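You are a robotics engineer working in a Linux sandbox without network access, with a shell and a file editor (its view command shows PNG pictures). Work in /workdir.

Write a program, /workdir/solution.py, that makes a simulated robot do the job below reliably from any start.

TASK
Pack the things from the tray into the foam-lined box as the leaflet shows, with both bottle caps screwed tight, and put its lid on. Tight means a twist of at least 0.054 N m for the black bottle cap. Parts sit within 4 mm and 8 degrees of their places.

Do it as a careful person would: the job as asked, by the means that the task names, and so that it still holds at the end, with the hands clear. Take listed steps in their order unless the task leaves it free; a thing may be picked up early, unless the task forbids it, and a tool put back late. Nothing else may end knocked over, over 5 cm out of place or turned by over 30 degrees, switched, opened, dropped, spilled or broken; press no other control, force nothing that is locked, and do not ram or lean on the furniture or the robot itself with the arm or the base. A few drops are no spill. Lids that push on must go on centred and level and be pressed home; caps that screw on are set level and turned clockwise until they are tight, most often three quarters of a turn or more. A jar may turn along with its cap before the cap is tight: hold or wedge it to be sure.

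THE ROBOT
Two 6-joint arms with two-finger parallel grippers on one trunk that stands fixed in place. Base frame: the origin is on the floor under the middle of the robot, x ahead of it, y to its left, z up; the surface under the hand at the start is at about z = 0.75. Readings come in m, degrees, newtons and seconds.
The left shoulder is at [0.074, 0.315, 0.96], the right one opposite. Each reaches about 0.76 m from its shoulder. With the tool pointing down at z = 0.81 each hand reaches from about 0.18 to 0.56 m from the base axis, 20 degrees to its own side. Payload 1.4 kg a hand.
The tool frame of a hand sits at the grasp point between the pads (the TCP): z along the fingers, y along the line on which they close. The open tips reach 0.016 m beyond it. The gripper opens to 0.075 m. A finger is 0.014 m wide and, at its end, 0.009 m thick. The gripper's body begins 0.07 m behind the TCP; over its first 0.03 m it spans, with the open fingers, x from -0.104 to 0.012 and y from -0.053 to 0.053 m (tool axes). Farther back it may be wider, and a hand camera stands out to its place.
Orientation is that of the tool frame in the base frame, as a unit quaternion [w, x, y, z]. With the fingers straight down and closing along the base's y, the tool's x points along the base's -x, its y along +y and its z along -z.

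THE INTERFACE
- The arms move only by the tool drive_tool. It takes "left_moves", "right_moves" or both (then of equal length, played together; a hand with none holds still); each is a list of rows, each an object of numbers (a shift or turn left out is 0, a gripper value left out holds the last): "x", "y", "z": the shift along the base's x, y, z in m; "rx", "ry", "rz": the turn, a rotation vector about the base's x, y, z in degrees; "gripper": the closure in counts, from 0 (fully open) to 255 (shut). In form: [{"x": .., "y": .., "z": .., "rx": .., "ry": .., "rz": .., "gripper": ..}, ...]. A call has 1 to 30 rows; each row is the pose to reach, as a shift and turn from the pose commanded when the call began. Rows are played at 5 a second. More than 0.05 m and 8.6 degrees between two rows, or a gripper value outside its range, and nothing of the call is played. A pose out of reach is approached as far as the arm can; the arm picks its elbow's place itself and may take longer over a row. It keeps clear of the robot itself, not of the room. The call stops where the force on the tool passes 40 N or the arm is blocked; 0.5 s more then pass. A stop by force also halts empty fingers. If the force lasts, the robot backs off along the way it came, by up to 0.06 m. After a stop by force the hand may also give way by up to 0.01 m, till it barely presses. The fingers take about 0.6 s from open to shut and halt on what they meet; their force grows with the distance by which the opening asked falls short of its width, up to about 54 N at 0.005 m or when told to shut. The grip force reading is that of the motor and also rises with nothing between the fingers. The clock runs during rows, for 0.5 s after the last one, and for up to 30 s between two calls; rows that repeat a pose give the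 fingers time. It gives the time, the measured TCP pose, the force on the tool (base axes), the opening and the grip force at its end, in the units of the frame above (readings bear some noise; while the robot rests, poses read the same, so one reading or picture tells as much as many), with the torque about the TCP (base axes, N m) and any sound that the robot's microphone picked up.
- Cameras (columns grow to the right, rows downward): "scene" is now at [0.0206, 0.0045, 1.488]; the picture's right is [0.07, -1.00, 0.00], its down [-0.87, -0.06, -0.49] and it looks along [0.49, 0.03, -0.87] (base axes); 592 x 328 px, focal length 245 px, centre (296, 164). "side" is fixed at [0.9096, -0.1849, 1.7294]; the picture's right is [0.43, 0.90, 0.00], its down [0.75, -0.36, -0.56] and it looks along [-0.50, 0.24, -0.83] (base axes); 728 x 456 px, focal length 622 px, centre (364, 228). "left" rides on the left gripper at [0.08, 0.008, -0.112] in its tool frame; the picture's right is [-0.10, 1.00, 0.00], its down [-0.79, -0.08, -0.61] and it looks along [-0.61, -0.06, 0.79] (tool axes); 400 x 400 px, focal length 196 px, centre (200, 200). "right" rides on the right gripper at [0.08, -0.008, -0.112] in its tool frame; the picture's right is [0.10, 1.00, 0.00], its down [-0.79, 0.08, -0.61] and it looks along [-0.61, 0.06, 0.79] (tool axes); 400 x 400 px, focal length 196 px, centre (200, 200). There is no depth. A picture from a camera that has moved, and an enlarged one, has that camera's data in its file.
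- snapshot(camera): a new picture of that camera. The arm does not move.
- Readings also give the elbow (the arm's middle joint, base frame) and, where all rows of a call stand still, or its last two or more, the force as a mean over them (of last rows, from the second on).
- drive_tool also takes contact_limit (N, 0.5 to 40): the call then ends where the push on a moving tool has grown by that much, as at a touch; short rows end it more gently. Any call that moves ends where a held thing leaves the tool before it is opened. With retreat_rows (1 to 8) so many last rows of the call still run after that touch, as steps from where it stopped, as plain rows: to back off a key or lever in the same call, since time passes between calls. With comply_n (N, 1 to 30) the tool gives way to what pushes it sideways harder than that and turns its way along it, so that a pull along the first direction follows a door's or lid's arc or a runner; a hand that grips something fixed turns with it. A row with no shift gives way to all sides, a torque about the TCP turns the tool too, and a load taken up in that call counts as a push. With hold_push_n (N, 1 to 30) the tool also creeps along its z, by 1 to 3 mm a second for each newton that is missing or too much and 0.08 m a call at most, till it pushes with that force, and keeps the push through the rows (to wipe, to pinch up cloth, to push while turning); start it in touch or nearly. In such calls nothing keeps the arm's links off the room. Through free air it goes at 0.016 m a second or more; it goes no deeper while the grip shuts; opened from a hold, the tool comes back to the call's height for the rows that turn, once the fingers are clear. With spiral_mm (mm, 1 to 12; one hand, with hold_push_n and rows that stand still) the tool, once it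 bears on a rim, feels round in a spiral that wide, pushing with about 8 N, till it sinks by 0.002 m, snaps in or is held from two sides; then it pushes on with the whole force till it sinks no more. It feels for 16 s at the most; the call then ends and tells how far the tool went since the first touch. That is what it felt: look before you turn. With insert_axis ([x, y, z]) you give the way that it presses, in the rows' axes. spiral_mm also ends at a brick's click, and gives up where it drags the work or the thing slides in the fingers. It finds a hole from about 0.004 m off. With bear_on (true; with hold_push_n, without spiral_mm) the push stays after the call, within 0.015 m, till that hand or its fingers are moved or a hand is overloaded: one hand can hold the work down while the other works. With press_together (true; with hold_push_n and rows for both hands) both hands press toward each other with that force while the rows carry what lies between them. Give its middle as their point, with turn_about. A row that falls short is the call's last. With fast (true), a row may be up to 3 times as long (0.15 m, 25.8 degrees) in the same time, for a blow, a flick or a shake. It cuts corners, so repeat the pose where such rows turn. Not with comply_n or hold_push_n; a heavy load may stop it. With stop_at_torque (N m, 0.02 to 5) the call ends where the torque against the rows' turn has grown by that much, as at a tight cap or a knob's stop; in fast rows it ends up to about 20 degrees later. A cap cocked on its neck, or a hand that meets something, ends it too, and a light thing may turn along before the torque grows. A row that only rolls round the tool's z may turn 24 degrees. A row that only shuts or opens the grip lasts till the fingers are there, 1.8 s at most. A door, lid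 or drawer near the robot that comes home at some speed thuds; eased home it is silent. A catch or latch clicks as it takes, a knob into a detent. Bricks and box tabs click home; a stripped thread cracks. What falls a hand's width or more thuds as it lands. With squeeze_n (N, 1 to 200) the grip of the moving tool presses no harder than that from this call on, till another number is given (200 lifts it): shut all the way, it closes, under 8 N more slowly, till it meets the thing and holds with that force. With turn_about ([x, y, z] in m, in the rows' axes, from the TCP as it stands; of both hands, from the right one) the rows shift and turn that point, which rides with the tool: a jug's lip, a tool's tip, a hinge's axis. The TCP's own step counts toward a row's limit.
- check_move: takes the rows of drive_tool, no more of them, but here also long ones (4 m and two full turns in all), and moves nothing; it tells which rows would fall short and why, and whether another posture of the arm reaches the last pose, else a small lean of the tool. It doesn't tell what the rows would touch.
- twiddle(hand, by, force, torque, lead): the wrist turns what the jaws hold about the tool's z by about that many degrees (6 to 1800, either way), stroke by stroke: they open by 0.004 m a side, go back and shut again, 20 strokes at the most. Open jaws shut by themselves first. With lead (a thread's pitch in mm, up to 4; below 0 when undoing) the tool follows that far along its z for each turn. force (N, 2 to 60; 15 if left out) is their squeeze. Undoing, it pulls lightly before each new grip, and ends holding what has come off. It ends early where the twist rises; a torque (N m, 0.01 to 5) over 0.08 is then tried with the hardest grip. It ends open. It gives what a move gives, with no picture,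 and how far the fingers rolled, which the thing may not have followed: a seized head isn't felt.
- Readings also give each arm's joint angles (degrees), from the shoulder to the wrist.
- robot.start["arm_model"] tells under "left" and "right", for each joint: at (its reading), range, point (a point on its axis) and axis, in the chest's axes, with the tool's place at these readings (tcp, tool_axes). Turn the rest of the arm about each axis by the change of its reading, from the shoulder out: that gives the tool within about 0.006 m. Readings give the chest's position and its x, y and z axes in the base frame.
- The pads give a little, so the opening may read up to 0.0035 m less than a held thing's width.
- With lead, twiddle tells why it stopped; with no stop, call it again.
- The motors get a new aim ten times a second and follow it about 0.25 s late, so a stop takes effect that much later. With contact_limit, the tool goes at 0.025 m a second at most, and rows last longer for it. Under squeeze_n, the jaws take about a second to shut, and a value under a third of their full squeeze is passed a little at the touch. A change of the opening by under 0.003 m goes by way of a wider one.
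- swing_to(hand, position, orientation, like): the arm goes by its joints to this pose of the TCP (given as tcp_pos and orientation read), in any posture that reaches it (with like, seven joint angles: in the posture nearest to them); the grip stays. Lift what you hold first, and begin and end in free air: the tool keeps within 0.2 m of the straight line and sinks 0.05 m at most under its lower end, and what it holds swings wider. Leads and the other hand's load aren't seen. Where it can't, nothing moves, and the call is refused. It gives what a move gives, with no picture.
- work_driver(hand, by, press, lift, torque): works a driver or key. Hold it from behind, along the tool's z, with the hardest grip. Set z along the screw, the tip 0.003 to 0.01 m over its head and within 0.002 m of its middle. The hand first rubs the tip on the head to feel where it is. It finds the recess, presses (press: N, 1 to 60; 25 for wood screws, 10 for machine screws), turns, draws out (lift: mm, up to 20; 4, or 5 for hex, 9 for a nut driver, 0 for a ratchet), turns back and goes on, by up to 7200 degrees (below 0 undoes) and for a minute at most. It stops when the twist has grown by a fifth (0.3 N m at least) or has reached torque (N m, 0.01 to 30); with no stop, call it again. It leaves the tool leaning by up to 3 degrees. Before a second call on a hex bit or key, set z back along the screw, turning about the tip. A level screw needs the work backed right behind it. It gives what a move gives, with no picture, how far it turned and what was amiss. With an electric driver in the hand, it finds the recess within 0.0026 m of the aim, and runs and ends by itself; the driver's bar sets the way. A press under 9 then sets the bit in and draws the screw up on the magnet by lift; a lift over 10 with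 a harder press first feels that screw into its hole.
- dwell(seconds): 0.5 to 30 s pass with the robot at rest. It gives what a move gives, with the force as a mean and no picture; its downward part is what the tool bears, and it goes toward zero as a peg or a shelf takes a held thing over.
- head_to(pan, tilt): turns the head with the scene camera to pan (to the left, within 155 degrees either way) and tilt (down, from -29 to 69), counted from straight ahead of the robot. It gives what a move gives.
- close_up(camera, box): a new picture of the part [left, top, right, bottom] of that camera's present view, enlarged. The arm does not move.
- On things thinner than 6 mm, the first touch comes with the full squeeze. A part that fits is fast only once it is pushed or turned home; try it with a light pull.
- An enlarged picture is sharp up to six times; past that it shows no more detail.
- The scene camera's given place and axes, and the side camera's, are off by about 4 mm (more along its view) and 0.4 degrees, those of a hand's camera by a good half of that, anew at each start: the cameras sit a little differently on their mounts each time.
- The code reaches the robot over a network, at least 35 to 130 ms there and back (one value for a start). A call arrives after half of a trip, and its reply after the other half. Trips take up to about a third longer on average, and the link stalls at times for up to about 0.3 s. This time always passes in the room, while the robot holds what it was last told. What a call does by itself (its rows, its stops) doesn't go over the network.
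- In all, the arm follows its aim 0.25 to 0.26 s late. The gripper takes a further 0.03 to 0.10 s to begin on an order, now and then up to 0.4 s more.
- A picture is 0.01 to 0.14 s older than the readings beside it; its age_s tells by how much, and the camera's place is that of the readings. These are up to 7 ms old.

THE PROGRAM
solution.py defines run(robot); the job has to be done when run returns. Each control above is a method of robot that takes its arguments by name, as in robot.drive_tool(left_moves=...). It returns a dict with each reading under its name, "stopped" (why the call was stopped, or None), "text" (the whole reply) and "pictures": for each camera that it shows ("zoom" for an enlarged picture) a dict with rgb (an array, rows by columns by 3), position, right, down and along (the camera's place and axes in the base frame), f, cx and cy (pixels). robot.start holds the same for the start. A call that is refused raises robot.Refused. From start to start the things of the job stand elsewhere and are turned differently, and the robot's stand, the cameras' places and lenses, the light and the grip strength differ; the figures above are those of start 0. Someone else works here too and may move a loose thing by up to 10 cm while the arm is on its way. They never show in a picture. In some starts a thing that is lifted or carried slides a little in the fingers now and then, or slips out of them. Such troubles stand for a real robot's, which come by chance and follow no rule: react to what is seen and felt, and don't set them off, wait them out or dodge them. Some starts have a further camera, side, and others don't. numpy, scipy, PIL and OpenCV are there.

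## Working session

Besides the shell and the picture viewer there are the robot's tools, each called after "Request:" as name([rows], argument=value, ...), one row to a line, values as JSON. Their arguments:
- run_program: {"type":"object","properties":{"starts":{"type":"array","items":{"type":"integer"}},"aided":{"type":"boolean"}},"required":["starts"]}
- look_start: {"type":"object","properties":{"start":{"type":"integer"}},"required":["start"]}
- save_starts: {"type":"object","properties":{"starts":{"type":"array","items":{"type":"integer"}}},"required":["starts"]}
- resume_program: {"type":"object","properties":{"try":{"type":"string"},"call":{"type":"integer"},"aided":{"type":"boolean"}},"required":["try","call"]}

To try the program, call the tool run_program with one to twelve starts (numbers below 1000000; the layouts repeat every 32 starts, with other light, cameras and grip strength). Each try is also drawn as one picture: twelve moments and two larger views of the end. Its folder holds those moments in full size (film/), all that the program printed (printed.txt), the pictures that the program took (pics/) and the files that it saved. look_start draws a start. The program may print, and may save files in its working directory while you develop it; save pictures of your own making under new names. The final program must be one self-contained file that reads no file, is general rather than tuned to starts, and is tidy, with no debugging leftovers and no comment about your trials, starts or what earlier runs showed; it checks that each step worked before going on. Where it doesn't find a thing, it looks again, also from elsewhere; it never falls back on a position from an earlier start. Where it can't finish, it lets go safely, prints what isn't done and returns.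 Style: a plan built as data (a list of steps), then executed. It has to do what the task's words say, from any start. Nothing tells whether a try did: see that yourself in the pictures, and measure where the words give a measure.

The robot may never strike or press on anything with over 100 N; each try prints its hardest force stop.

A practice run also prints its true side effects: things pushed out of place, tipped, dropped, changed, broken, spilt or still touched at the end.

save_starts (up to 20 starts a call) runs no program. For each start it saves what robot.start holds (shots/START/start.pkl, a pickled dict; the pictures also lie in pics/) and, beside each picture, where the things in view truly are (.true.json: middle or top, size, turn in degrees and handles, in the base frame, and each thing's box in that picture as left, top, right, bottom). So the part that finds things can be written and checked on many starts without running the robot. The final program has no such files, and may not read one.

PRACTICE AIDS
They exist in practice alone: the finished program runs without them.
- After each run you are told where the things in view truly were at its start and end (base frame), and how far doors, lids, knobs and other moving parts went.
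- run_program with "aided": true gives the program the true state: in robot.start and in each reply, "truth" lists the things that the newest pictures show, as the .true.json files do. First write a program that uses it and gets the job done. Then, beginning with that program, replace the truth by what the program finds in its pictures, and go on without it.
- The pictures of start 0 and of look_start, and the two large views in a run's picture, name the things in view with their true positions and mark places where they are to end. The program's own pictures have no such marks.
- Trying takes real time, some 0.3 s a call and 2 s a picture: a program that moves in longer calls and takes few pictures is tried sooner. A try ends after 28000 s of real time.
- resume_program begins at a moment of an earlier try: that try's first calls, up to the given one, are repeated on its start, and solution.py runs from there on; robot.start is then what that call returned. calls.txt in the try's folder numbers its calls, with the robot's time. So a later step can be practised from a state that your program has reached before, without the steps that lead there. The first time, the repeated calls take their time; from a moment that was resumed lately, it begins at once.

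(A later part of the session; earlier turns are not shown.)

```bash
cd /workdir && cat src/80_run.py src/55_move.py
```

```text
# ---------------------------------------------------------------- caps, lid and recovery

PITCH = 0.0025
CAP_Z, TIGHT_CAP_Z = 0.066, 0.062   # of a cap's foot in the box's frame, when it is set on and when it is tight
LEAST_TURN = 240 * DEG
CAP_SQUEEZE = 12        # N
TWIST = 0.07            # N m at which a stroke ends; the job asks for 0.054
CAP_WIDTH = 0.019       # leaves the open fingers a little less than the usual gap
STROKE_STEP = 6 * DEG


class Job(Packer):
    def stroke_for(self, cap):
        """The arm that can turn a cap farthest at one go, and its grasps along that stroke, clockwise."""
        yaws = -np.arange(0, 2 * np.pi, STROKE_STEP)
        pose = self.box @ shift(*(inverse(self.box) @ cap.pose)[:2, 3], TIGHT_CAP_Z)
        obstacles = self.obstacles(self.bottle_for(cap.place), *self.caps())
        strokes = []
        for arm, slant in itertools.product(self.arms.values(), np.array([0, 15, 30, -15, 45]) * DEG):
            tools = turn(Z, yaws) @ shift(z=0.0105) @ turn(Y, slant) @ shift(z=0.016) @ POINT_DOWN
            costs = station_costs(arm, pose, Grasps(tools, np.full(len(yaws), CAP_WIDTH), 0 * yaws), obstacles, 0.003)
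            good = np.tile(np.isfinite(costs) & (arm.model.leeway(pose @ tools) > 5 * DEG), 2)
            for first in range(len(yaws)):
                length = np.argmin(good[first:])
                strokes.append((min(length * STROKE_STEP, 150 * DEG) - 2 * abs(slant) + 0.001 * length, length, arm,
                                np.roll(tools, -first, 0)[:length]))
        _, length, arm, tools = max(strokes, key=lambda stroke: stroke[0] - 9 * (stroke[1] < 7))
        if length < 7:
            raise Trouble('no hand can turn the cap')
        return arm, inverse(cap.pose) @ shift(z=cap.pose[Z, 3] - pose[Z, 3]) @ pose @ tools

    def caps(self):
        return [part for part in self.parts if part.kind == 'cap' and part.place]

    def twist(self, arm, cap, stroke, squeeze, **options):
        """Grips a cap, turns it along a stroke and goes back open; gives the clockwise angle and why it ended."""
        arm.settle(cap.pose @ stroke[0], 0.001)
        arm.grip(0, squeeze)
        if abs(arm.opening - cap.shape.size[X]) > 0.005:
            arm.grip(CAP_WIDTH + 2 * FINGER_GAP)
            cap.place = None
            self.forget(cap)
            raise Lost('the cap is not on its bottle')
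        start = arm.tool  # dev
        angles = -np.unwrap(yaw_of(stroke @ inverse(stroke[0])))
        path = arm.model.joints(shift(z=-0.0015 - PITCH * angles / (2 * np.pi)) @ cap.pose @ stroke)
        stopped = arm.drive(subdivide([arm.joints, *path[1:], path[-1]]), gain=0, **options)
        reached = np.linalg.norm(path - arm.joints, axis=1).argmin()
        LOG(' twist', round(angles[reached] / DEG), (stopped or '')[:45], D(start, arm.tool), arm.torque, arm.force, arm.opening, [t for t in TEXT(arm.text) if 'stopped' not in t])
        if stopped:
            centre = shift(*cap.pose[:3, 3])
            eased = centre @ turn(Z, 4 * DEG) @ inverse(centre) @ arm.tool
            arm.drive(subdivide([arm.joints, arm.model.joints(eased)]), gain=0)
        arm.grip(CAP_WIDTH + 2 * FINGER_GAP)
        cap.turned += angles[reached]
        cap.pose[Z, 3] = self.box[Z, 3] + max(CAP_Z - PITCH * max(cap.turned, 0) / (2 * np.pi), TIGHT_CAP_Z)
        arm.drive(subdivide([arm.joints, *arm.model.joints(cap.pose @ stroke[reached::-1])]))
        return angles[reached], stopped

    def screw_on(self, name):
        """Sets a cap on its bottle and turns it until two strokes in a row end at the twist that makes it tight.

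        The light grip slips before the thread can be harmed. A cap that jams early is undone, to be set on anew.
        """
        self.pack(name)
        cap, stalls = self.packed(name), 0
        arm, stroke = self.stroke_for(cap)
        LOG('screw', arm.side, len(stroke) * STROKE_STEP / DEG, np.arccos(-stroke[0][2, 2].clip(-1, 1)) / DEG)
        self.reach_round(arm, cap, stroke[0], CAP_WIDTH)
        for _ in range(4 + int(8 * np.pi / (len(stroke) * STROKE_STEP))):
            squeeze = CAP_SQUEEZE + max(cap.turned - 4 * np.pi, 0)
            angle, stopped = self.twist(arm, cap, stroke, squeeze, stop_at_torque=TWIST)
            if stopped and 'torque' not in stopped:
                raise Trouble(f'the hand was stopped at the cap: {stopped}')
            stalls = 0 if not stopped else stalls + 1 if angle < 40 * DEG else 1
            if stalls == 2:
                break
        jammed = stalls < 2 or cap.turned < LEAST_TURN
        if jammed or not self.sits_down(arm, cap):
            self.unscrew(arm, cap, stroke)
            raise Trouble(f'the {name} did not get tight')

    def sits_down(self, arm, cap):
        """Whether a cap shows level, and as far down on its bottle as a tight one."""
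        arm.rise()
        view = arm.look(cap.corners, 0.06)
        self.check_box([view], cap.pose, spread((0.3, 0.3, 3), (3, 3, 1)))
        found = fit(cap.shape, cap.pose, [view], spread(2, (0.7, 0.7, 3)), self.blockers(cap))
        LOG(' screwed', round(cap.turned / DEG), round(found.support, 2), D(cap.pose, found.pose), (inverse(self.box) @ found.pose)[:3, 3] / MM)
        SHOW(view, cap.shape, found.pose)
        low, level = found.pose[Z, 3] < self.box[Z, 3] + CAP_Z - 0.5 * MM, found.pose[Z, Z] > np.cos(6 * DEG)
        return found.support > 0.45 and low and level

    def unscrew(self, arm, cap, stroke):
        self.reach_round(arm, cap, stroke[-1], CAP_WIDTH)
        cap.turned = min(cap.turned, 4 * np.pi)
        for _ in range(2 + int(cap.turned / (len(stroke) * STROKE_STEP))):
            self.twist(arm, cap, stroke[::-1], 2 * CAP_SQUEEZE)
        cap.place, cap.turned = None, 0

    def inspect(self):
        """Makes sure, before the lid hides them, where the box is and that the parts are still in their places."""
        arm, parts = self.arms['right'], [part for part in self.parts if part.place]
        views = self.tour(arm, np.array([apply(part.pose, part.shape.middle)[0] for part in parts]), 4)
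        self.check_box(views, self.box, spread((0.1, 0.1, 1), (4, 4, 1)))
        for part in parts:
            found = refine(part.shape, part.pose, views, spread(2, 1.5), 2 * MM, self.blockers(part))
            LOG(' inspect', part.place, round(found.support, 2), found.count, D(part.pose, found.pose))
            if found.count > 60 and found.support < 0.65 and part.kind != 'cap' and 'bottle' not in part.kind:
                self.check_seat(arm, part, part.place, inverse(self.box) @ part.pose, views)

    def close(self):
        self.pack(*POCKETS)
        if not self.holder():
            self.inspect()
        self.pack('lid')

    def uncover(self):
        """Takes a lid that is not home from the box back to the table."""
        self.errand, leg = (None, ()), self.plan(self.lid, None)
        if leg is None:
            raise Trouble('no hand can take the lid')
        self.pick(leg.arm, self.lid, leg)
        self.deliver(leg.arm, leg)

    def clear_hands(self):
        """Gives up a part that has slipped out, and takes the hands up from between things."""
        for arm in self.arms.values():
            if arm.part and arm.empty:
                self.forget(arm.part)
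                arm.grip(2 * FINGER_GAP)
                arm.part = None
            if arm.room(arm.tool, self.surroundings())[0] < 0.005:
                arm.rise()

    def put_back(self):
        """Sets down what a hand still holds."""
        if arm := self.holder():
            self.look_at_hold(arm)
            end = self.way_back(arm).end
            self.hover(arm, end @ inverse(arm.held))
            self.set_down(arm, end)

    def recover(self):
        """Finds out anew where things are, after a trouble."""
        self.clear_hands()
        if not self.surveys:
            return
        if not self.holder_of(self.lid):
            self.put_back()
        if self.loose('lid') and self.lid.pose[Z, 3] > TABLE_Z + 0.04:
            self.uncover()
        moved = self.follow_box()
        if self.loose('lid'):
            self.find_lid()
        if self.missing() or not moved and set(self.loose()) - {self.lid}:
            self.survey()


# ---------------------------------------------------------------- the plan

TRIES = 8
PLAN = [  # what each step is for, its method and the arguments
    ('find the box and calibrate the arms', Job.prepare, ()),
    ('find the lid', Job.find_lid, ()),
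    ('find the parts', Job.survey, ()),
    ('pack the bottles', Job.pack, ('teal bottle', 'brown bottle')),
    ("screw on the teal bottle's cap", Job.screw_on, ('teal cap',)),
    ("screw on the brown bottle's cap", Job.screw_on, ('brown cap',)),
    ('pack the soap and the batteries', Job.pack, ('soap', 'left battery', 'right battery')),
    ('pack the plugs', Job.pack, ('charger', 'adaptor', 'heater')),
    ('pack the reels', Job.pack, ('red reel', 'white reel')),
    ('pack the tubes', Job.pack, ('green tube', 'white tube')),
    ('pack the cartons', Job.pack, ('thread', 'plasters', 'cotton buds')),
    ('check the box and put the lid on', Job.close, ()),
    ('take the hands away', Job.park, ())]


def attempt(job, title, *actions):
    """Carries out some actions; tells whether they worked."""
    try:
        for action in actions:
            action()
    except (Trouble, job.robot.Refused, ValueError) as trouble:
        print(f'Trouble in "{title}": {trouble}')
        LOG('TROUBLE', title, repr(trouble), WHERE(trouble))
        return False
    return True


def run(robot):
    job = Job(robot)
    for number, (title, method, arguments) in enumerate(PLAN):
        step = partial(method, job, *arguments)
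        if not (attempt(job, title, step) or any(attempt(job, title, job.recover, step) for _ in range(TRIES))):
            for action in (job.clear_hands, job.put_back, job.park):
                attempt(job, 'let go', action)
            print('Not done:', '; '.join(title for title, *_ in PLAN[number:]))
            return
    print('The box is packed and closed.')


CALMING_ROWS = 5    # after a long move the hand sways on for a moment, though its readings stand still


def attitude(shoulder, x, y, z, lean, sideways, roll):
    """Tool poses at these points, leaning away from the shoulder and to the side, and rolled."""
    bearing = np.arctan2(y - shoulder[1, 3], x - shoulder[0, 3])
    return shift(x, y, z) @ turn(Z, bearing) @ turn(Y, -lean) @ turn(X, sideways) @ turn(Z, roll) @ POINT_DOWN


def subdivide(waypoints, pace=1.0):
    """Joint angles along straight legs between the waypoints, in steps that one row can take."""
    path = []
    for a, b in zip(waypoints, waypoints[1:]):
        steps = np.diff(forward(np.linspace(a, b, 21)), axis=0)
        shifts = np.linalg.norm(steps[:, :3, 3], axis=1).max() / 0.042
        turns = np.linalg.norm(steps[:, :3, :3], axis=(1, 2)).max() / np.sqrt(2) / (7.4 * DEG)
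        path += list(np.linspace(a, b, int(20 * max(shifts, turns) / pace) + 2)[1:])


class Arm:
    """Moves one arm to true poses and takes pictures with its camera."""

    def __init__(self, robot, side):
        self.robot, self.side = robot, side
        self.lens = robot.start['pictures'][side]
        self.model = ArmModel(side, inverse(read_pose(robot.start, side)) @ camera_pose(self.lens))
        self.aim = self.joints = read_joints(robot.start, side)
        self.heading = np.zeros(6)
        self.droop = np.zeros(6)        # what is added to the aim to bear the load
        self.rest = np.array([55 if side == 'left' else -55, 4, 14, -33, 0, 0]) * DEG
        self.part = self.held = None    # what the hand carries, and its pose in the tool's frame
        self.taken = []                 # the poses in that frame at which it may have been taken
        self.mishaps = []               # tool poses at which something went wrong
        self.read(robot.start)

    def read(self, reply):
        motors, self.reading = read_joints(reply, self.side), read_pose(reply, self.side)
        self.joints = np.clip(self.joints, motors - PLAY, motors + PLAY)
        self.opening = reply[self.side + '_opening']
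        self.force = np.array(reply[self.side + '_ft_force'])  # dev
        self.torque = np.array(reply[self.side + '_ft_torque'])  # dev
        self.text = reply['text']  # dev

    @property
    def tool(self):
        return self.model.tool(self.joints)

    @property
    def load(self):
        """The pose and the solids of the part in the hand."""
        return self.tool @ self.held, self.part.shape.solids

    @property
    def empty(self):
        """Whether the shut fingers have nothing between them."""
        return self.opening < 0.0012

    @contextmanager
    def trying(self, tool):
        """Remembers a tool pose if there is trouble at it, so that others are preferred from then on."""
        try:
            yield
        except Lost:
            raise
        except Trouble:
            self.mishaps.append(tool)
            raise

    def shyness(self, tools):
        """What tool poses cost for being like those at which there was trouble."""
        return sum(3 * np.exp(-((tools - tool)[..., :3, :] ** 2).sum(-2) @ [8, 8, 8, 2000]) for tool in self.mishaps)

    def hand(self):
        return hand_solids(round(self.opening / MM))

    def send(self, rows, opening=None, **options):
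        """Plays rows of shifts and turns; gives the reason if the arm was stopped."""
        rows = [dict(zip(('x', 'y', 'z', 'rx', 'ry', 'rz'), map(float, row))) for row in rows]
        if opening is not None:
            rows[0]['gripper'] = float(np.clip(255 * (1 - opening / WIDEST), 0, 255))
        reply = self.robot.drive_tool(**{self.side + '_moves': rows}, **options)
        self.read(reply)
        return reply['stopped'] or ('out of reach' if 'out of reach' in reply['text'] else None)

    def drive(self, path, opening=None, gain=0.7, **options):
        """Takes the joints through the rows of a path; gives the reason if the arm was stopped.

        Each aim is set ahead by the joints' friction and play. By the gain, what is still missed goes into later aims.
        """
        if np.isnan(path).any():
            raise Trouble(f'the {self.side} arm cannot reach that far')
        for first in range(0, len(path), 26):
            part, headings = np.array(path[first:first + 26]), [self.heading]
            for step in np.diff([self.joints, *part], axis=0):
                headings.append(np.clip(headings[-1] + step / (0.12 * DEG), -1, 1))
            aims = part + (FRICTION + PLAY) * headings[1:]
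            before, poses = forward(self.aim + self.droop), forward(subdivide([self.aim, *aims], 1.13) + self.droop)
            turns = to_step(poses @ inverse(before))[:, :3] / DEG
            stopped = self.send(np.c_[poses[:, :3, 3] - before[:3, 3], turns], opening, **options)
            if stopped:
                self.aim, self.heading, self.droop = self.joints, np.zeros(6), np.zeros(6)
                return stopped
            miss = gain * (self.joints - part[-1])
            self.aim, self.heading, self.droop = aims[-1] + miss, headings[-1], (self.droop - miss) * bool(self.part)
        return None

    def settle(self, tool, tolerance):
        """Corrects the arm until the tool is at a pose, asking less the longer it takes; tells whether it got there."""
        for slack in (1, 1, 1, 1.2, 1.4, 1.7, 2, 2.5, 3):
            distance, angle = gap(self.tool, tool)
            if distance + 0.05 * angle < slack * tolerance:
                return True
            self.drive(subdivide([self.joints, self.model.joints(tool)]), gain=0.6)
        return gap(self.tool, tool)[0] < 4 * tolerance

    def grip(self, opening, squeeze=200):
        self.send([np.zeros(6)], opening, squeeze_n=squeeze)

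    def column(self, tool, height, step=0.02, **options):
        """Goes straight up or down to some height above a tool pose, and at once onto that line."""
        now = self.tool[2, 3] - tool[2, 3]
        heights = np.linspace(now, height, int(abs(height - now) / step) + 2)[1:]
        path = self.model.joints(self.above(tool, np.r_[heights, height]))
        return self.drive(subdivide([self.joints, *path]), **options)

    def ease(self, tool, *heights):
        """Steps down toward a tool pose; tells whether the way was free.

        As no joint has to turn back, the hand keeps well to its line.
        """
        for height in heights:
            way = self.tool[Z, 3] - tool[Z, 3] - height
            if way > 0.0015:
                self.column(tool, height, max(way / 3.5, 0.0015), gain=0.6)
            if self.tool[Z, 3] - tool[Z, 3] - height > 0.015:
                return False
        return True

    def rise(self):
        """Goes straight up from where the hand has worked, slowly at first."""
        tool = self.tool
        self.column(tool, 0.025, 0.01)
        self.column(tool, LIFT)
        self.settle(self.above(tool, LIFT), 0.004)

    def room(self, tools, obstacles, enough=0.03):
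        """The clearance of the hand and its load at each of the tool poses."""
        room = clearance(self.hand(), tools, obstacles, enough)
        if self.part:
            room = np.minimum(room, clearance(self.part.shape.solids, tools @ self.held, obstacles, enough))
        return room

    def above(self, tools, height):
        """The tool poses raised by some height; where that is out of reach, leaning out just enough."""
        tools = shift(z=height) @ tools
        bearing = np.arctan2(*(tools[..., :2, 3] - self.model.shoulder[:2, 3]).T[::-1])
        pivot = shift(*tools[..., :3, 3].T) @ turn(Z, bearing)
        result = tools
        for lean in np.arange(1, 250 * np.max(height), 1.5) * DEG:
            short = (self.model.leeway(result, slice(1, 4)) < 3 * DEG) & (lean < 250 * DEG * np.asarray(height))
            if not short.any():
                break
            result = np.where(short[..., None, None], pivot @ turn(Y, -lean) @ inverse(pivot) @ tools, result)
        return result

    def raised(self, joints, level):
        """Joint angles that lift the tool to some level, if it is lower and that can be reached."""
        tool = self.model.tool(joints)
        tool = self.above(tool, max(level - tool[2, 3], 0))
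        return self.model.joints(tool) if self.model.leeway(tool) > 0 else joints

    def travel(self, goal, obstacles, opening=None, margin=0.02):
        """Goes to a tool pose, or to given joint angles, by a way that is clear."""
        start, end = self.joints, goal if goal.ndim == 1 else self.model.joints(goal)
        if np.isnan(end).any():
            raise Trouble('a pose is out of reach')
        ends = self.model.tool(np.array([start, end]))
        tucked = [np.r_[joints[0], self.rest[1:5], joints[5]] for joints in (start, end)]
        ways = [[]]
        for height in (0.89, 0.92, 0.96):
            up, over = self.raised(start, height), self.raised(end, height)
            ways += [[up], [over], [up, over]]
        ways += [[up, tucked[0], over], [up, tucked[1], over], [up, *tucked, over]]
        rooms = self.room(ends, obstacles)
        for slope, way in itertools.product((0.15, 0), ways):
            tools = self.model.tool(subdivide([start, *way, end], 0.4))
            needed = 0.8 * rooms - 1 * MM + slope * np.linalg.norm(tools[:, None, :3, 3] - ends[:, :3, 3], axis=2)
            if (self.room(tools, obstacles, margin) >= np.minimum(needed.min(1), margin)).all():
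                stopped = self.drive(subdivide([start, *way, *[end] * (1 + CALMING_ROWS)]), opening)
                if stopped and gap(self.tool, ends[1])[0] > (0.03 if stopped == 'out of reach' else 0.01):
                    raise Trouble(f'the {self.side} arm was stopped: {stopped}')
                return
        raise Trouble(f'the {self.side} arm has no clear way')

    def look(self, points=None, border=0.01):
        """A picture from the hand's camera, taken at rest; with points, enlarged to show them and a border."""
        for attempt in range(3):
            if attempt:
                self.send([np.zeros(6)])
            pose = self.tool @ self.model.camera_in_tool()
            if points is None:
                picture = self.robot.snapshot(camera=self.side)['pictures'][self.side]
            else:
                box = self.frame(pose, points, border)
                picture = self.robot.close_up(camera=self.side, box=box)['pictures']['zoom']
            if gap(self.reading, camera_pose(picture) @ inverse(self.model.mount))[0] < 2.2 * MM:
                break
        return View(picture, pose, [(self.tool, self.hand()[:10])])

    def frame(self, camera, points, border):
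        whole = View(self.lens, camera)
        width = whole.rgb.shape[1]
        pixels = whole.project(points).clip(0, width)
        distance = np.linalg.norm(np.mean(points, 0) - camera[:3, 3])
        size = int(np.clip(np.ptp(pixels, axis=0).max() + 2 * border * whole.focal / distance, width / 5, width))
        left, top = np.clip((pixels.min(0) + pixels.max(0) - size) / 2, 0, width - size).astype(int).tolist()
        return [left, top, left + size, top + size]

    def vantage(self, points, angles, heights, obstacles, margin, leeway, weights=1.0, directions=(UP,)):
        """A tool pose of a given lean, sideways lean and roll that shows the points from one of the directions."""
        middle = points.mean(0)
        offsets = np.arange(-0.33, 0.331, 0.03)
        x, y, z = (axis.ravel() for axis in np.meshgrid(middle[0] + offsets, middle[1] + offsets, heights))
        tools = attitude(self.model.shoulder, x, y, z, *(np.array(angles) * DEG))
        wrists = apply(tools, (-0.044, 0, -0.1663))[:, 0]
        ahead = np.linalg.norm(wrists[:, :2] - self.model.shoulder[:2, 3], axis=1) > 0.2
        tools = tools[(self.model.leeway(tools) > leeway) & ahead & (np.minimum(x, wrists[:, 0]) > 0.18)]
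        cameras = tools @ self.model.camera_in_tool()
        local = apply(inverse(cameras), points)
        u, v = abs(local[..., 0] / local[..., 2]), local[..., 1] / local[..., 2]
        free = np.min([0.95 - u, v + 0.95, 0.35 - v, u - v - 0.2, local[..., 2]], 0)
        distance = np.linalg.norm(local, axis=2)
        facing = ((cameras[:, None, :3, 3] - points) @ np.transpose(directions)).max(2) / distance
        score = (np.clip(free / 0.15, 0, 1) * facing ** 2 / np.sqrt(distance) * weights).sum(1)
        best = np.argsort(-score)[:200]
        clear = best[(score[best] > 0) & (self.room(tools[best], obstacles, margin) >= margin)]
        return tools[clear[0]] if len(clear) else None
```

```bash
cd /workdir && cat src/70_job.py; cat t75.py
```

```text
# ---------------------------------------------------------------- what is where

CALIBRATION_ANGLES = [  # lean, sideways lean and roll of the tool, in degrees, for the left arm
    (15, 0, 0), (20, 12, -45), (15, -15, -90), (30, 15, -100), (35, -12, -30), (12, 18, 20), (30, -10, 60),
    (15, 12, 100), (8, -18, 85), (45, 0, 10)]
SURVEY_ANGLES = [(0, 0, 0), (10, 0, -90), (10, 0, 90), (25, 0, 0), (30, 0, -70), (30, 0, 70), (5, 0, -110),
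                 (5, 0, 110), (40, 0, 20), (10, 0, -40), (10, 0, 40), (40, 0, -20)]
SURVEY_HEIGHTS = (0.87, 0.9, 0.93)
FACING = np.arange(-125, -54, 2.5) * DEG    # how the box may be turned, or its opposite
SURVEY_CHANGES = [(8, -12, 15), (0, 0, 0), (5, 12, -15)]  # so that each survey looks from elsewhere than the last
TABLE = shift(0.5, 0, TABLE_Z), [block(1500, 2500, -100, 0)]
TABLE_LOAD = shift(0.5, 0, TABLE_Z), [block(1500, 2500, 0, 80)]
ROBOT = np.eye(4), [block(326, 870, 0, 863), *(block(146, 120, 0, 1040, x=50, y=y) for y in (-300, 300))]
LEAFLET_SOLIDS = [block(400, 500, 0, 320, x=200, y=-250)]


@dataclass(eq=False)
class Part:
    kind: str
    pose: np.ndarray
    place: str = None   # the name of its place in the box, once it is there
    turned: float = 0   # for a cap: how far it has been screwed on
    unread: bool = True  # whether its print has yet to tell which way round it is

    @property
    def shape(self):
        return SHAPES[self.kind]

    @property
    def body(self):
        return self.pose, self.shape.solids

    @property
    def corners(self):
        return apply(self.pose, self.shape.corners)

    def doubt(self, turns_deg, shifts_mm):
        """A spread about and along the base's axes."""
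        return lever(inverse(self.pose) @ shift(*self.pose[:3, 3])) @ spread(turns_deg, shifts_mm)


def on_table(pose):
    return standing(*pose[:2, 3], TABLE_Z, yaw_of(pose))


class Bench:
    """The arms, and what is known of the things on the table."""

    def __init__(self, robot):
        self.robot = robot
        self.arms = {side: Arm(robot, side) for side in ('left', 'right')}
        self.box = self.tray = self.lid = None
        self.lid_place = None   # where the lid lay on the table
        self.false_boxes = []
        self.parts = []
        self.phantoms = []  # what was taken for a part and turned out to be none
        self.surveys = 0
        self.leaflet_x = None   # the leaflet leans back from here, behind the box and on the right of the tray

    def holder(self):
        return next((arm for arm in self.arms.values() if arm.part), None)

    def holder_of(self, part):
        return next((arm for arm in self.arms.values() if arm.part is part), None)

    def loose(self, kind=None):
        """The parts that are neither packed nor held."""
        return [part for part in self.parts if kind in (None, part.kind) and not (part.place or self.holder_of(part))]

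    def packed(self, place):
        return next((part for part in self.parts if part.place == place), None)

    def missing(self):
        """The kind of each part that has not been found."""
        wanted = Counter(place.kind for place in PLACES.values()) - Counter(part.kind for part in self.parts)
        return [kind for kind in COLOURS for _ in range(wanted[kind])]

    def leaflet(self):
        return shift(self.leaflet_x, self.tray[Y, 3] - 0.18, TABLE_Z) @ turn(Y, 25 * DEG), LEAFLET_SOLIDS

    def things(self, *without):
        """The box, the tray and the parts that no hand holds."""
        return [(self.box, box_shape().solids), (self.tray, TRAY_SOLIDS),
                *(part.body for part in self.parts if part not in without and not self.holder_of(part))]

    def obstacles(self, *without):
        """All that is known to stand about."""
        return [TABLE, ROBOT] + ([] if self.tray is None else [self.leaflet(), *self.things(*without)])

    def blockers(self, *without):
        """All that is known to block a view."""
        return self.things(*without) + [arm.load for arm in self.arms.values() if arm.part not in (None, *without)]

    def screens(self):
        """What may hide a part that is held over the foam: the walls of the box and the parts in it."""
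        return [(self.box, box_shape().solids[:4]), *(part.body for part in self.parts if part.place)]

    def surroundings(self):
        """The obstacles for long moves, which keep above whatever may stand on the table unseen."""
        return self.obstacles() + [TABLE_LOAD]

    def park(self, *arms):
        for arm in arms or self.arms.values():
            if abs(arm.joints - arm.rest).max() > 3 * DEG:
                arm.travel(arm.rest, self.surroundings())

    def call(self, arm):
        """Makes room for an arm."""
        self.park(*(other for other in self.arms.values() if other is not arm))
        return arm

    # ------------------------------------------------------------ the box, the tray and the lid

    def overview(self, camera):
        self.park()
        return View(self.robot.snapshot(camera=camera)['pictures'][camera])

    def spot(self, shape, views, middle, reach, yaws, other_than=()):
        """Finds a large thing that stands level, within some reach of a point."""
        guesses = [guess for view in views for guess in sweep(shape, view, middle, reach, yaws, 4 * MM, 6)]
        fits = [refine(shape, guess, views, spread((0, 0, 5), (20, 20, 3)), 4 * MM) for guess in guesses]
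        found = max(fits, key=lambda one: one.support * one.count / (one.count + 50)
                    - any(np.less(gap(one.pose, pose), (0.02, 10 * DEG)).all() for pose in other_than))
        LOG('spot', round(found.support, 2), found.count, found.pose[:3, 3], yaw_of(found.pose) / DEG)
        return found

    def prepare(self):
        """Finds the box and the tray with the fixed cameras, and calibrates both arms against the box."""
        shape, facings = box_shape(spacing=6), np.r_[FACING, FACING + np.pi]
        cameras = [camera for camera in ('scene', 'side') if camera in self.robot.start['pictures']]
        views = {camera: self.overview(camera) for camera in cameras}
        boxes = {camera: self.spot(shape, [view], (0.42, -0.05, TABLE_Z), (0.25, 0.35), facings, self.false_boxes)
                 for camera, view in views.items()}
        camera, found = max(boxes.items(), key=lambda item: item[1].support)
        self.box = on_table(found.pose)
        self.leaflet_x = apply(self.box, BOX.corners)[:, X].max()
        trays = [self.spot(TRAY, [view], self.box[:3, 3] + [0.05, 0.33, 0], (0.15, 0.13), np.arange(-15, 16, 1.5) * DEG)
                 for view in views.values()]
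        self.tray = on_table(max(trays, key=lambda tray: tray.support).pose)
        for side in ('right', 'left'):
            good = self.calibrate(self.arms[side])
            again = refine(shape, found.pose, [self.overview(camera)], spread(0.05, 0.3), 1 * MM)
            LOG('still', round(found.support, 2), round(again.support, 2))
            if again.support < found.support - 0.07:
                raise Lost('the box was moved')
            if not good:
                self.false_boxes = [self.box]
                raise Trouble(f'the {side} camera has not seen enough of the box')

    def look_about(self, arm, middle):
        """Pictures from a hand's camera of what lies round a point."""
        points = grid(shift(*middle), (-0.18, 0.181), (-0.18, 0.181), 0.06).reshape(-1, 3)
        return self.tour(arm, points + [0, 0, 0.04], 3)

    def find_lid(self):
        """Finds the lid on the table: near its last place or, at first, on the right of the box."""
        middle = self.lid_place[:3, 3] if self.lid else self.box[:3, 3] - [0, 0.35, 0]
        views = self.look_about(self.arms['right'], middle)
        found = self.spot(LID, views, middle, (0.2, 0.2), np.arange(-180, 0, 2.5) * DEG)
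        if found.support < 0.5:
            raise Trouble('the lid was not found')
        if not self.lid:
            self.lid = Part('lid', None)
            self.parts.append(self.lid)
        self.lid.pose = self.lid_place = on_table(found.pose)

    def follow_box(self):
        """Finds the box anew; tells whether it has been moved."""
        views = self.look_about(self.arms['left' if self.arms['right'].part else 'right'], self.box[:3, 3])
        yaws = yaw_of(self.box) + np.arange(-45, 46, 2.5) * DEG
        found = self.spot(self.box_edges(6), views, self.box[:3, 3], (0.14, 0.14), yaws)
        LOG('follow', D(self.box, found.pose))
        if found.support < 0.5:
            raise Trouble('the box was not found')
        before = self.box
        self.move_box(on_table(found.pose))
        return gap(before, self.box)[0] > 0.008

    def box_edges(self, spacing):
        return box_shape(frozenset(part.place for part in self.parts), spacing)

    def move_box(self, pose):
        for part in self.parts:
            if part.place:
                part.pose = pose @ inverse(self.box) @ part.pose
        self.box = pose

    def fit_box(self, views, near, sigma):
        """The box's pose as it shows round a pose near which the hand is to work."""
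        found = fit(self.box_edges(3), self.box, views, lever(inverse(self.box) @ near) @ sigma, self.blockers()[1:])
        LOG(' box', round(found.support, 2), found.count, D(near, found.pose @ inverse(self.box) @ near))
        [SHOW(view, box_shape(), found.pose) for view in views]  # dev
        if found.count > 25 and found.support < 0.6:
            raise Lost('the box is not where it was')
        return found.pose

    def check_box(self, views, near, sigma):
        self.move_box(self.fit_box(views, near, sigma))

    def calibrate(self, arm):
        """Learns how far an arm's readings are off, from pictures of the box; tells whether enough of them agree."""
        self.call(arm).model = ArmModel(arm.side, arm.model.mount)
        mirror = np.array([1, 1, 1] if arm.side == 'left' else [1, -1, -1])
        points = apply(self.box, [(x * MM, y * MM, FOAM_TOP * MM) for x, y, *_ in POCKETS.values()])
        misfits = np.zeros(0)
        for angles in CALIBRATION_ANGLES:
            doubt = 1 / (1 + len(misfits))
            tool = arm.vantage(points, mirror * angles, 0.875 + 0.075 * doubt + np.array([0, 0.03, 0.06]),
                               self.surroundings(), 0.03 + 0.05 * doubt, (4 + 12 * doubt) * DEG)
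            if tool is None:
                continue
            arm.travel(tool, self.surroundings(), opening=0, margin=0.03 + 0.03 * doubt)
            view = arm.look()
            found = align(box_shape(), self.box, view, int(15 + 45 * doubt))
            if found.support > 0.55:
                arm.model.learn(arm.joints, view.pose, found, self.box)
                misfits = arm.model.solve()
        LOG('cal', arm.side, misfits.round(1))
        return (misfits < 2).sum() >= 6

    # ------------------------------------------------------------ the parts

    def tour(self, arm, points, count):
        """Pictures from several sides that between them show the points."""
        views, need = [], np.ones(len(points))
        for angles in np.array(SURVEY_ANGLES[:count]) + SURVEY_CHANGES[self.surveys % len(SURVEY_CHANGES)]:
            tool = self.call(arm).vantage(points, angles, SURVEY_HEIGHTS, self.surroundings(), 0.025, 4 * DEG, need)
            if tool is not None:
                arm.travel(tool, self.surroundings(), opening=0)
                views.append(arm.look())
                views[-1].blockers += [arm.load] if arm.part else []
                near = np.linalg.norm(points - views[-1].pose[:3, 3], axis=1) < 0.36
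                need[views[-1].sees(points) & near] *= 0.35
        return views

    def ground(self, points):
        """The points, put on what lies under them."""
        heights = np.full(points.shape[:-1], TABLE_Z)
        for pose, half, height in ((self.tray, TRAY.high, TRAY_FLOOR), (self.lid.pose, LID.high, LID_TOP),
                                   (self.box, BOX.high, FOAM_TOP)):
            heights[(abs(apply(inverse(pose), points)) < half)[..., :2].all(-1)] = TABLE_Z + height * MM
        return np.concatenate([points[..., :2], heights[..., None]], -1)

    def survey(self):
        """Makes sure of the parts that are known and seeks the others: about the tray, then the box, then the lid."""
        left, right = self.arms.values()
        self.surveys += 1
        area = self.tray, (-0.22, 0.33), (-0.19, 0.31)
        views = self.tour(left, grid(*area, 0.06).reshape(-1, 3) + [0.03, 0.03, 0.03], 12)
        self.place_tray(views)
        grey = tone_of(views, grid(self.tray, (-0.16, 0.16), (-0.14, 0.14), 0.01), 'tray')
        self.seek(left, views, grey, area, [(self.box, BOX.solids)])
        if self.missing():
            area = self.box, (-0.22, 0.22), (-0.2, 0.2)
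            views = self.tour(left, grid(*area, 0.06).reshape(-1, 3) + [0, 0, 0.03], 9)
            self.seek(left, views, grey, area, [(self.box, box_shape().solids)])
        if self.missing() or any(part is not self.lid and part.pose[Y, 3] < self.box[Y, 3] for part in self.loose()):
            area = self.lid.pose, (-0.25, 0.25), (-0.2, 0.2)
            views = self.tour(right, grid(*area, 0.06).reshape(-1, 3) + [0, 0, 0.03], 9)
            top = grid(self.lid.pose @ shift(z=LID_TOP * MM), (-0.13, 0.13), (-0.09, 0.09), 0.01)
            self.seek(right, views, tone_of(views, top, 'white'), area, [(self.box, BOX.solids)])
        self.phantoms = []
        if self.missing():
            raise Trouble('not found: ' + ', '.join(self.missing()))

    def place_tray(self, views):
        fits, sigma = [], spread((0.1, 0.1, 1.5), (12, 12, 1))
        for x, y in ((0, 0), (0.035, 0), (-0.035, 0), (0, 0.035), (0, -0.035), (0.07, 0), (-0.07, 0)):
            fits.append(fit(TRAY, self.tray @ shift(x, y), views, sigma, self.blockers()[2:]))
            LOG('tray', round(fits[-1].support, 2), fits[-1].count, D(self.tray, fits[-1].pose))
            if fits[-1].support > 0.72:
                break
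        self.tray = on_table(max(fits, key=lambda found: found.support).pose)

    def seek(self, arm, views, grey, area, known):
        """Forgets the loose parts that the views show to be gone, and adds the missing ones that they show."""
        for part in self.loose():
            found = self.glance(part, [view for view in views if Search.distance(view, part.pose[:3, 3]) < 0.4])
            if found.count > 60 and found.support < 0.45:
                LOG('gone', part.kind, found.support, found.count)
                self.forget(part)
        if not self.missing():
            return
        search = Search(views, grey, self.ground(grid(*area, SEARCH_CELL)))
        for body in known + [part.body for part in self.parts if not self.holder_of(part)]:
            search.exclude(*body)
        for sure in (True, False, False):
            for kind in self.missing():
                mark, pose = search.best(kind, False, self.phantoms)
                if mark < 0.8 and not sure:
                    mark, pose = max((mark, pose), search.best(kind, True, self.phantoms), key=lambda one: one[0])
                LOG('seek', kind, sure, round(mark, 2), pose[:3, 3], pose[2, 2].round(1))
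                part = Part(kind, pose)
                if mark > 0.8 if sure else mark > 0.6 and self.confirm(arm, part):
                    self.parts.append(part)
                    search.exclude(*part.body)

    def circle(self, arm, part, directions=(UP,)):
        """Gives enlarged pictures of a part, from one side after another."""
        for angles in SURVEY_ANGLES:
            tool = self.call(arm).vantage(part.corners, angles, SURVEY_HEIGHTS, self.surroundings(), 0.025, 4 * DEG,
                                          directions=directions)
            if tool is not None:
                arm.travel(tool, self.surroundings())
                yield arm.look(part.corners, 0.02)

    def study(self, arm, part):
        return list(itertools.islice(self.circle(arm, part), 3))

    def confirm(self, arm, part):
        """Whether pictures from close by, each judged by itself, show a part that may be there."""
        views = self.study(arm, part)
        part.pose = self.locate(part, views, (1, 1, 4), (3, 3, 1)).pose
        fits = [self.locate(part, [view], (0.5, 0.5, 1.5), (1.5, 1.5, 1)) for view in views]
        LOG('confirm', part.kind, [(round(float(found.support), 2), found.count) for found in fits], part.pose[:3, 3])
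        if sum((found.support - 0.5) * found.count for found in fits) > 0:
            return True
        self.phantoms.append(part)
        return False

    def read_print(self, part):
        """Tells a square part's front from its side, and a lying carton's top from its foot, by where it is printed."""
        size, part.unread = body_size(part.kind), False
        flips = [np.eye(4)] + [shift(z=size[Z]) @ turn(Y, np.pi)] * int(part.kind in CARTONS and part.pose[Z, Z] < 0.7)
        ways = [flip @ turn(Z, yaw) for flip in flips for yaw in [0] + [np.pi / 2] * int(size[X] == size[Y])]
        if len(ways) == 1:
            return
        arm, marks = self.arms['left' if part.pose[Y, 3] > self.box[Y, 3] else 'right'], np.zeros(len(ways))
        for view in self.circle(arm, part, unit(np.r_[part.pose[:3, :2].T, -part.pose[:3, :2].T] + 1.1 * UP)):
            found = self.glance(part, [view])
            if found.support > 0.4:
                marks += [sum(print_shown(size, found.pose @ way @ turn(Z, yaw), view, self.blockers(part))
                              for yaw in (0, np.pi)) for way in ways]
            LOG(' print', part.kind, round(found.support, 2), marks)
            SHOW(view, part.shape, found.pose)
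            if np.ptp(np.sort(marks)[-2:]) > 2.5:
                break
        part.pose = part.pose @ ways[marks.argmax()]

    def locate(self, part, views, turns_deg, shifts_mm):
        """Fits a resting part in some views, given how far off its pose may be."""
        return fit(part.shape, part.pose, views, part.doubt(turns_deg, shifts_mm), self.blockers(part))

    def glance(self, part, views):
        return refine(part.shape, part.pose, views, part.doubt((0.3, 0.3, 1.5), (2, 2, 1)), 2 * MM, self.blockers(part))

    def sight(self, arm, part, turns_deg, shifts_mm, border=0.01):
        """Looks at a part where it rests and brings its pose up to date, unless it is hidden."""
        view = arm.look(part.corners, border)
        found = self.locate(part, [view], turns_deg, shifts_mm)
        LOG(' sight', round(found.support, 2), found.count, D(part.pose, found.pose))
        SHOW(view, part.shape, found.pose)
        if found.support > 0.36 and found.count > 15:
            part.pose = found.pose
        elif found.count > 30:
            self.forget(part)
            raise Lost(f'the {part.kind} is not where it was')

    def forget(self, part):
        """Leaves a part to be sought anew."""
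        if part is not self.lid and not part.place:
            self.parts.remove(part)

    def check_around(self, arm):
        """Makes sure that the things under a hand, which it must keep clear of, have not been moved."""
        view = arm.look()
        found = refine(self.box_edges(4), self.box, [view], spread(0.5, 3), 3 * MM, self.blockers()[1:])
        LOG(' around box', round(found.support, 2), found.count)
        if found.count > 100 and found.support < 0.4:
            raise Lost('the box is not where it was')
        for part in self.loose():
            if np.linalg.norm(part.pose[:2, 3] - arm.tool[:2, 3]) < 0.2:
                found = self.glance(part, [view])
                if found.count > 25 and found.support < 0.45:
                    wide = found.support  # dev
                    found = self.locate(part, [arm.look(part.corners, 0.02)], (0.5, 0.5, 3), (3, 3, 2))
                    LOG(' around', part.kind, round(wide, 2), round(found.support, 2), found.count)
                    if found.count > 25 and found.support < 0.33:
                        self.forget(part)
                        raise Lost(f'the {part.kind} is not where it was')


"""t75.py KINDREGEX RUN...: one line per insertion"""
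import sys,glob,re,numpy as np
def vec(s): return np.array(s.replace('|','').split(),float)
for run in sys.argv[2:]:
  for d in sorted(glob.glob(f'/workdir/runs/{run}*')):
    try: L=open(d+'/log.txt').read().split('\n')
    except OSError: continue
    for i,l in enumerate(L):
        if '  at [' in l:
            j=max(k for k in range(i) if ' cost ' in L[k]);m=re.search(r'\] (.*) (left|right) (\w+) cost (\S+) slant (\d+) tilt (\S+)',L[j])
            if not re.search(sys.argv[1],m[1]): continue
            k=i+1;ins=[]
            while k<len(L) and not any(w in L[k] for w in ('seated','TROUBLE')):
                if '  in [' in L[k]: ins.append(vec(re.search(r'in \[(.*?)\]',L[k])[1]))
                k+=1
            at=vec(re.search(r'at \[(.*?)\]',l)[1])
            print(d[-12:].replace('_start',':'),l[1:].split()[0],m[1][-12:],m[2][0],m[3][0],'sl',m[5],'at',at[:3],'n',len(ins),'FAIL' if k<len(L) and 'TROUBLE' in L[k] else 'ok',' '.join('(%.1f %.1f %.1f)'%tuple(v[:3]) for v in ins[:4]))
```

```bash
cd /workdir && ls runs | tr '\n' ' ' | tail -c 1500; echo; python t75.py cap 03 | tail -130
```

```text
004_start7 005_start7 006_start1 006_start6 006_start7 007_start12 007_start21 008_start12 009_start12 009_start17 009_start4 010_start17 010_start4 011_start17 012_start17 013_start17 014_start17 015_start17 015_start2 015_start4 015_start5 016_start32 016_start35 016_start38 016_start39 016_start41 016_start43 016_start48 016_start52 016_start61 016_start62 017_start64 017_start67 018_start67 019_start64 020_start64 021_start64 022_start64 023_start64 024_start64 025_start100 025_start96 025_start97 025_start99 026_start96 027_start96 028_start96 029_start103 029_start104 029_start105 029_start106 030_start103 031_start107 031_start108 031_start109 031_start110 031_start111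 031_start112 031_start113 031_start114 032_start113 033_start107 033_start108 033_start110 033_start113 034_start115 034_start116 034_start120 034_start124 034_start125 034_start126 034_start130 034_start131 034_start141 034_start145 035_start147 035_start148 035_start156 035_start157 035_start165 035_start166 036_start200 036_start201 036_start202 036_start203 036_start206 036_start207 037_start208 037_start209 037_start210 037_start211 037_start214 037_start215 037_start216 037_start217 037_start218 037_start219 
031:107 171 cap teal cap r f sl 45 at [0.4 0.5 5. ] n 1 ok (-0.5 -0.6 -6.6)
031:107 272 ap brown cap r f sl 0 at [-0.7  0.1  4.2] n 1 ok (0.4 0.3 -6.1)
031:108 163 cap teal cap l f sl 0 at [ 0.3 -0.1  4.7] n 1 ok (-0.2 -0.2 -8.3)
031:108 245 ap brown cap l f sl 15 at [-0.8  0.1  2.7] n 1 ok (0.2 0.5 -5.9)
031:109 170 cap teal cap r f sl 0 at [ 0.7 -0.3  4.3] n 1 ok (0.0 -0.6 -5.6)
031:109 259 ap brown cap l f sl 15 at [1.4 0.2 4.6] n 2 ok (0.6 -0.0 -2.8) (-0.5 0.3 -5.7)
031:110 247 cap teal cap l f sl 0 at [-0.6  1.2  5.5] n 1 ok (-0.3 0.0 -5.3)
031:110 327 ap brown cap l f sl 0 at [ 0.5 -1.   5.6] n 1 ok (0.1 0.2 -6.2)
031:111 186 cap teal cap l f sl 0 at [-0.5 -0.2  4.8] n 1 ok (0.7 -0.6 -7.6)
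031:111 266 ap brown cap l f sl 0 at [-0.3  0.4  4.9] n 1 ok (0.7 0.6 -7.2)
031:112 161 cap teal cap l f sl 0 at [-1.1  0.6  4.8] n 1 ok (-0.0 -0.3 -7.4)
031:112 223 ap brown cap l f sl 30 at [ 0.  -0.4  3.5] n 14 FAIL (-2.8 2.1 -0.8) (0.0 0.9 -0.3) (0.2 -0.9 -0.0) (0.2 -1.4 0.3)
031:112 331 ap brown cap l f sl 30 at [-0.6 -0.   3.4] n 1 ok (0.2 -0.4 -7.0)
031:114 158 cap teal cap l f sl 15 at [-0.6 -0.7  3.3] n 1 ok (0.1 0.1 -6.9)
031:114 252 ap brown cap l f sl 0 at [-0.4  0.1  4.5] n 1 ok (0.7 -0.2 -6.4)
034:115 181 cap teal cap l f sl 15 at [-0.9 -0.2  3.2] n 1 ok (1.3 0.4 -4.4)
034:116 162 cap teal cap l f sl 0 at [ 0.3 -0.4  6.1] n 1 ok (0.8 0.2 -4.4)
034:116 241 ap brown cap l f sl 15 at [-0.1  0.3  4.5] n 1 ok (0.2 -0.2 -8.0)
034:120 163 cap teal cap l f sl 0 at [-1.   0.7  6.6] n 1 ok (-0.4 -0.2 -5.2)
034:120 328 ap brown cap l f sl 0 at [-0.1 -0.5  3.1] n 1 ok (-0.3 -0.4 -5.6)
034:124 331 cap teal cap l f sl 0 at [-0.7  0.7  5.8] n 1 ok (0.2 -0.7 -7.0)
034:124 412 ap brown cap l f sl 0 at [0.4 0.2 2.5] n 2 ok (1.1 -0.6 -2.4) (-0.2 0.1 -5.2)
034:125 303 cap teal cap l f sl 30 at [-0.4 -0.9  3.9] n 1 ok (0.3 0.4 -6.5)
034:125 394 ap brown cap l f sl 30 at [-0.6 -0.   4.2] n 1 ok (0.9 -0.3 -7.6)
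034:126 195 cap teal cap l f sl 45 at [0.2 0.5 2.6] n 1 ok (0.2 0.3 -5.6)
034:126 294 ap brown cap l f sl 30 at [-0.5 -0.7  3.4] n 10 FAIL (2.8 3.8 -0.3) (-0.7 -0.7 -0.6) (-0.2 0.1 -0.2) (-0.3 -0.9 -0.1)
034:126 409 ap brown cap l f sl 30 at [-0.2  0.6  4.5] n 2 ok (3.5 -0.1 -1.9) (-1.4 -1.3 -6.5)
034:130 172 cap teal cap l f sl 30 at [ 0.1 -1.   2.3] n 8 ok (-1.6 1.1 -1.2) (-0.6 -0.4 -1.4) (1.2 0.3 -1.6) (0.9 0.2 -0.1)
034:130 271 ap brown cap l f sl 45 at [ 0.4 -0.7  4.3] n 10 FAIL (3.3 2.6 -0.4) (-1.1 0.9 -0.9) (1.1 -0.7 0.1) (-0.9 -0.3 -0.7)
034:130 386 ap brown cap l f sl 45 at [ 0.1 -0.2  2.9] n 10 FAIL (3.0 -1.2 2.0) (1.0 0.0 0.2) (0.7 -1.0 0.6) (-0.5 0.4 0.0)
034:130 501 ap brown cap l f sl 30 at [ 0.1 -0.2  4.9] n 1 ok (0.0 -0.6 -7.3)
034:131 238 cap teal cap r f sl 0 at [ 0.  -0.3  3.8] n 1 ok (-0.3 -0.2 -7.4)
034:131 303 ap brown cap l f sl 30 at [-0.3  1.1  2.4] n 10 FAIL (1.2 -1.9 0.1) (0.3 -1.8 0.1) (-2.4 -0.2 -2.2) (-0.8 -0.9 2.2)
034:131 420 ap brown cap l f sl 15 at [-0.1  0.1  2.5] n 1 ok (-0.5 -0.1 -8.7)
034:141 161 cap teal cap r f sl 0 at [ 0.2 -1.3  5.4] n 2 ok (-0.1 -1.3 -2.4) (0.3 1.5 -7.5)
034:141 241 ap brown cap l f sl 0 at [0.4 0.3 2.9] n 1 ok (-0.2 -0.3 -5.3)
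034:145 159 cap teal cap l f sl 0 at [-0.9 -0.7  5.3] n 2 ok (0.6 -0.4 -3.0) (-0.8 0.2 -6.5)
034:145 242 ap brown cap l f sl 0 at [ 0.  -0.   3.5] n 1 ok (-0.4 0.4 -6.4)
035:147 166 cap teal cap l f sl 0 at [-1.1 -0.2  3.6] n 1 ok (0.2 0.5 -3.8)
035:147 240 ap brown cap l f sl 0 at [-1.2 -0.1  4.3] n 1 ok (1.3 0.1 -8.3)
035:148 157 cap teal cap l f sl 0 at [-0.6 -0.7  4.5] n 3 ok (0.8 -0.4 -3.5) (1.2 0.7 3.6) (-0.6 -0.0 -3.7)
035:148 246 ap brown cap l f sl 0 at [ 1.8 -0.4  1.8] n 1 ok (-0.2 0.1 -4.5)
035:156 180 cap teal cap l f sl 0 at [0.  0.4 4.5] n 1 ok (-0.2 -0.3 -6.3)
035:156 255 ap brown cap l f sl 0 at [-0.8  0.8  4.1] n 1 ok (-0.4 0.7 -5.5)
035:157 336 cap teal cap r f sl 15 at [ 1.  -0.1  5.7] n 1 ok (0.4 0.2 -6.7)
035:157 504 ap brown cap r f sl 15 at [ 1.3 -0.8  5.4] n 1 ok (-0.2 -1.0 -4.5)
035:165 294 cap teal cap r f sl 15 at [0.2 0.9 4.9] n 1 ok (0.3 -0.2 -6.1)
035:165 390 ap brown cap r f sl 0 at [-0.4 -0.   4.2] n 1 ok (-0.3 -0.4 -6.1)
035:166 171 cap teal cap l f sl 0 at [ 1.1 -0.7  0.7] n 6 ok (-1.1 0.4 -2.3) (-1.2 -0.9 -2.3) (0.3 -0.1 5.1) (0.0 -0.2 -3.5)
035:166 374 cap teal cap l f sl 0 at [-0.3  0.3  3.2] n 1 ok (-0.4 -1.0 -6.0)
035:166 465 ap brown cap l f sl 15 at [ 0.2 -0.   3.9] n 2 ok (0.6 -0.1 -1.7) (-0.6 0.0 -4.8)
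036:200 227 cap teal cap l f sl 0 at [ 0.2 -0.8  2.9] n 2 ok (0.3 -1.1 -0.4) (-1.0 0.7 -4.9)
036:200 303 ap brown cap l f sl 0 at [-1.1  0.2  2.1] n 2 ok (0.5 0.8 0.0) (0.9 -1.1 -3.8)
036:201 164 cap teal cap l f sl 15 at [0.  0.7 3.1] n 1 ok (-0.0 0.1 -4.3)
036:201 232 ap brown cap l f sl 15 at [0.1 0.1 5.1] n 1 ok (0.1 -0.5 -6.2)
036:202 236 cap teal cap r f sl 0 at [ 0.1 -0.2  3.7] n 1 ok (-0.2 -0.4 -6.3)
036:202 314 ap brown cap l f sl 15 at [ 0.  -1.2  3.5] n 1 ok (1.0 -0.7 -4.9)
036:203 265 cap teal cap r f sl 0 at [-0.4  0.6  5.3] n 1 ok (-0.3 -0.3 -6.2)
036:203 374 ap brown cap r f sl 0 at [0.9 0.2 2.9] n 1 ok (0.1 0.5 -5.3)
036:206 254 cap teal cap l f sl 0 at [0.4 0.  5.1] n 2 ok (0.6 -0.1 -0.5) (-1.1 -0.5 -4.5)
036:206 337 ap brown cap l f sl 0 at [ 1.  -0.4  4.4] n 1 ok (0.7 -0.3 -4.7)
036:207 186 cap teal cap l f sl 0 at [-2.   0.4  6.4] n 1 ok (0.2 -0.6 -5.8)
036:207 271 ap brown cap l f sl 0 at [ 0.1 -0.3  3.5] n 1 ok (0.0 -0.4 -4.4)
037:208 169 cap teal cap l f sl 0 at [-0.5 -0.2  4.2] n 1 ok (-0.4 -0.0 -5.5)
037:208 247 ap brown cap l f sl 15 at [0.3 0.4 4.1] n 1 ok (0.2 -0.9 -4.7)
037:209 171 cap teal cap l f sl 0 at [ 0.5 -0.7  4.7] n 2 ok (-0.5 -0.9 -0.6) (-0.5 0.7 -6.3)
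037:209 249 ap brown cap l f sl 0 at [ 0.6 -0.   4.9] n 1 ok (0.0 -0.8 -4.1)
037:210 326 cap teal cap l f sl 15 at [-0.   0.8  4. ] n 1 ok (-0.3 -0.2 -6.8)
037:210 431 ap brown cap l f sl 0 at [-0.3  0.1  4.8] n 1 ok (0.2 -0.1 -5.0)
037:211 197 cap teal cap l f sl 15 at [-0.4 -0.4  5.5] n 1 ok (0.8 0.3 -5.8)
037:211 273 ap brown cap l f sl 0 at [-0.2 -0.4  5.9] n 1 ok (-0.1 -0.7 -5.5)
037:214 164 cap teal cap l f sl 15 at [-0.  -0.   3.4] n 1 ok (-0.1 -0.1 -6.0)
037:214 272 ap brown cap l f sl 15 at [-0.5  0.6  4.6] n 1 ok (-0.1 0.4 -5.0)
037:215 314 cap teal cap l f sl 15 at [ 0.7 -0.3  4. ] n 1 ok (-0.3 -0.9 -5.3)
037:215 382 ap brown cap l f sl 0 at [-0.4 -0.7  2.3] n 1 ok (-0.0 -0.8 -5.8)
037:216 202 cap teal cap l f sl 0 at [-0.6 -0.1  3.8] n 2 ok (-0.9 0.2 -3.1) (0.1 -1.1 -5.8)
037:216 277 ap brown cap l a sl 45 at [-0.1 -0.1  4.9] n 1 ok (-0.1 -0.5 -5.7)
037:217 197 cap teal cap r f sl 0 at [ 0.5 -0.5  4.6] n 1 ok (0.0 -0.4 -5.2)
037:217 273 ap brown cap l f sl 0 at [-0.7  0.7  3. ] n 1 ok (-1.4 0.2 -6.6)
037:218 178 cap teal cap l f sl 15 at [ 0.3 -0.8  4.2] n 1 ok (-0.6 -0.4 -5.8)
037:218 268 ap brown cap l f sl 0 at [ 0.3 -0.6  4.5] n 1 ok (-0.3 0.6 -5.8)
037:219 406 cap teal cap l f sl 15 at [-1.9 -0.8  2.2] n 13 FAIL (2.7 1.4 2.1) (-0.1 -0.4 0.1) (-1.2 -1.4 -3.2) (-0.4 -1.3 -1.7)
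```

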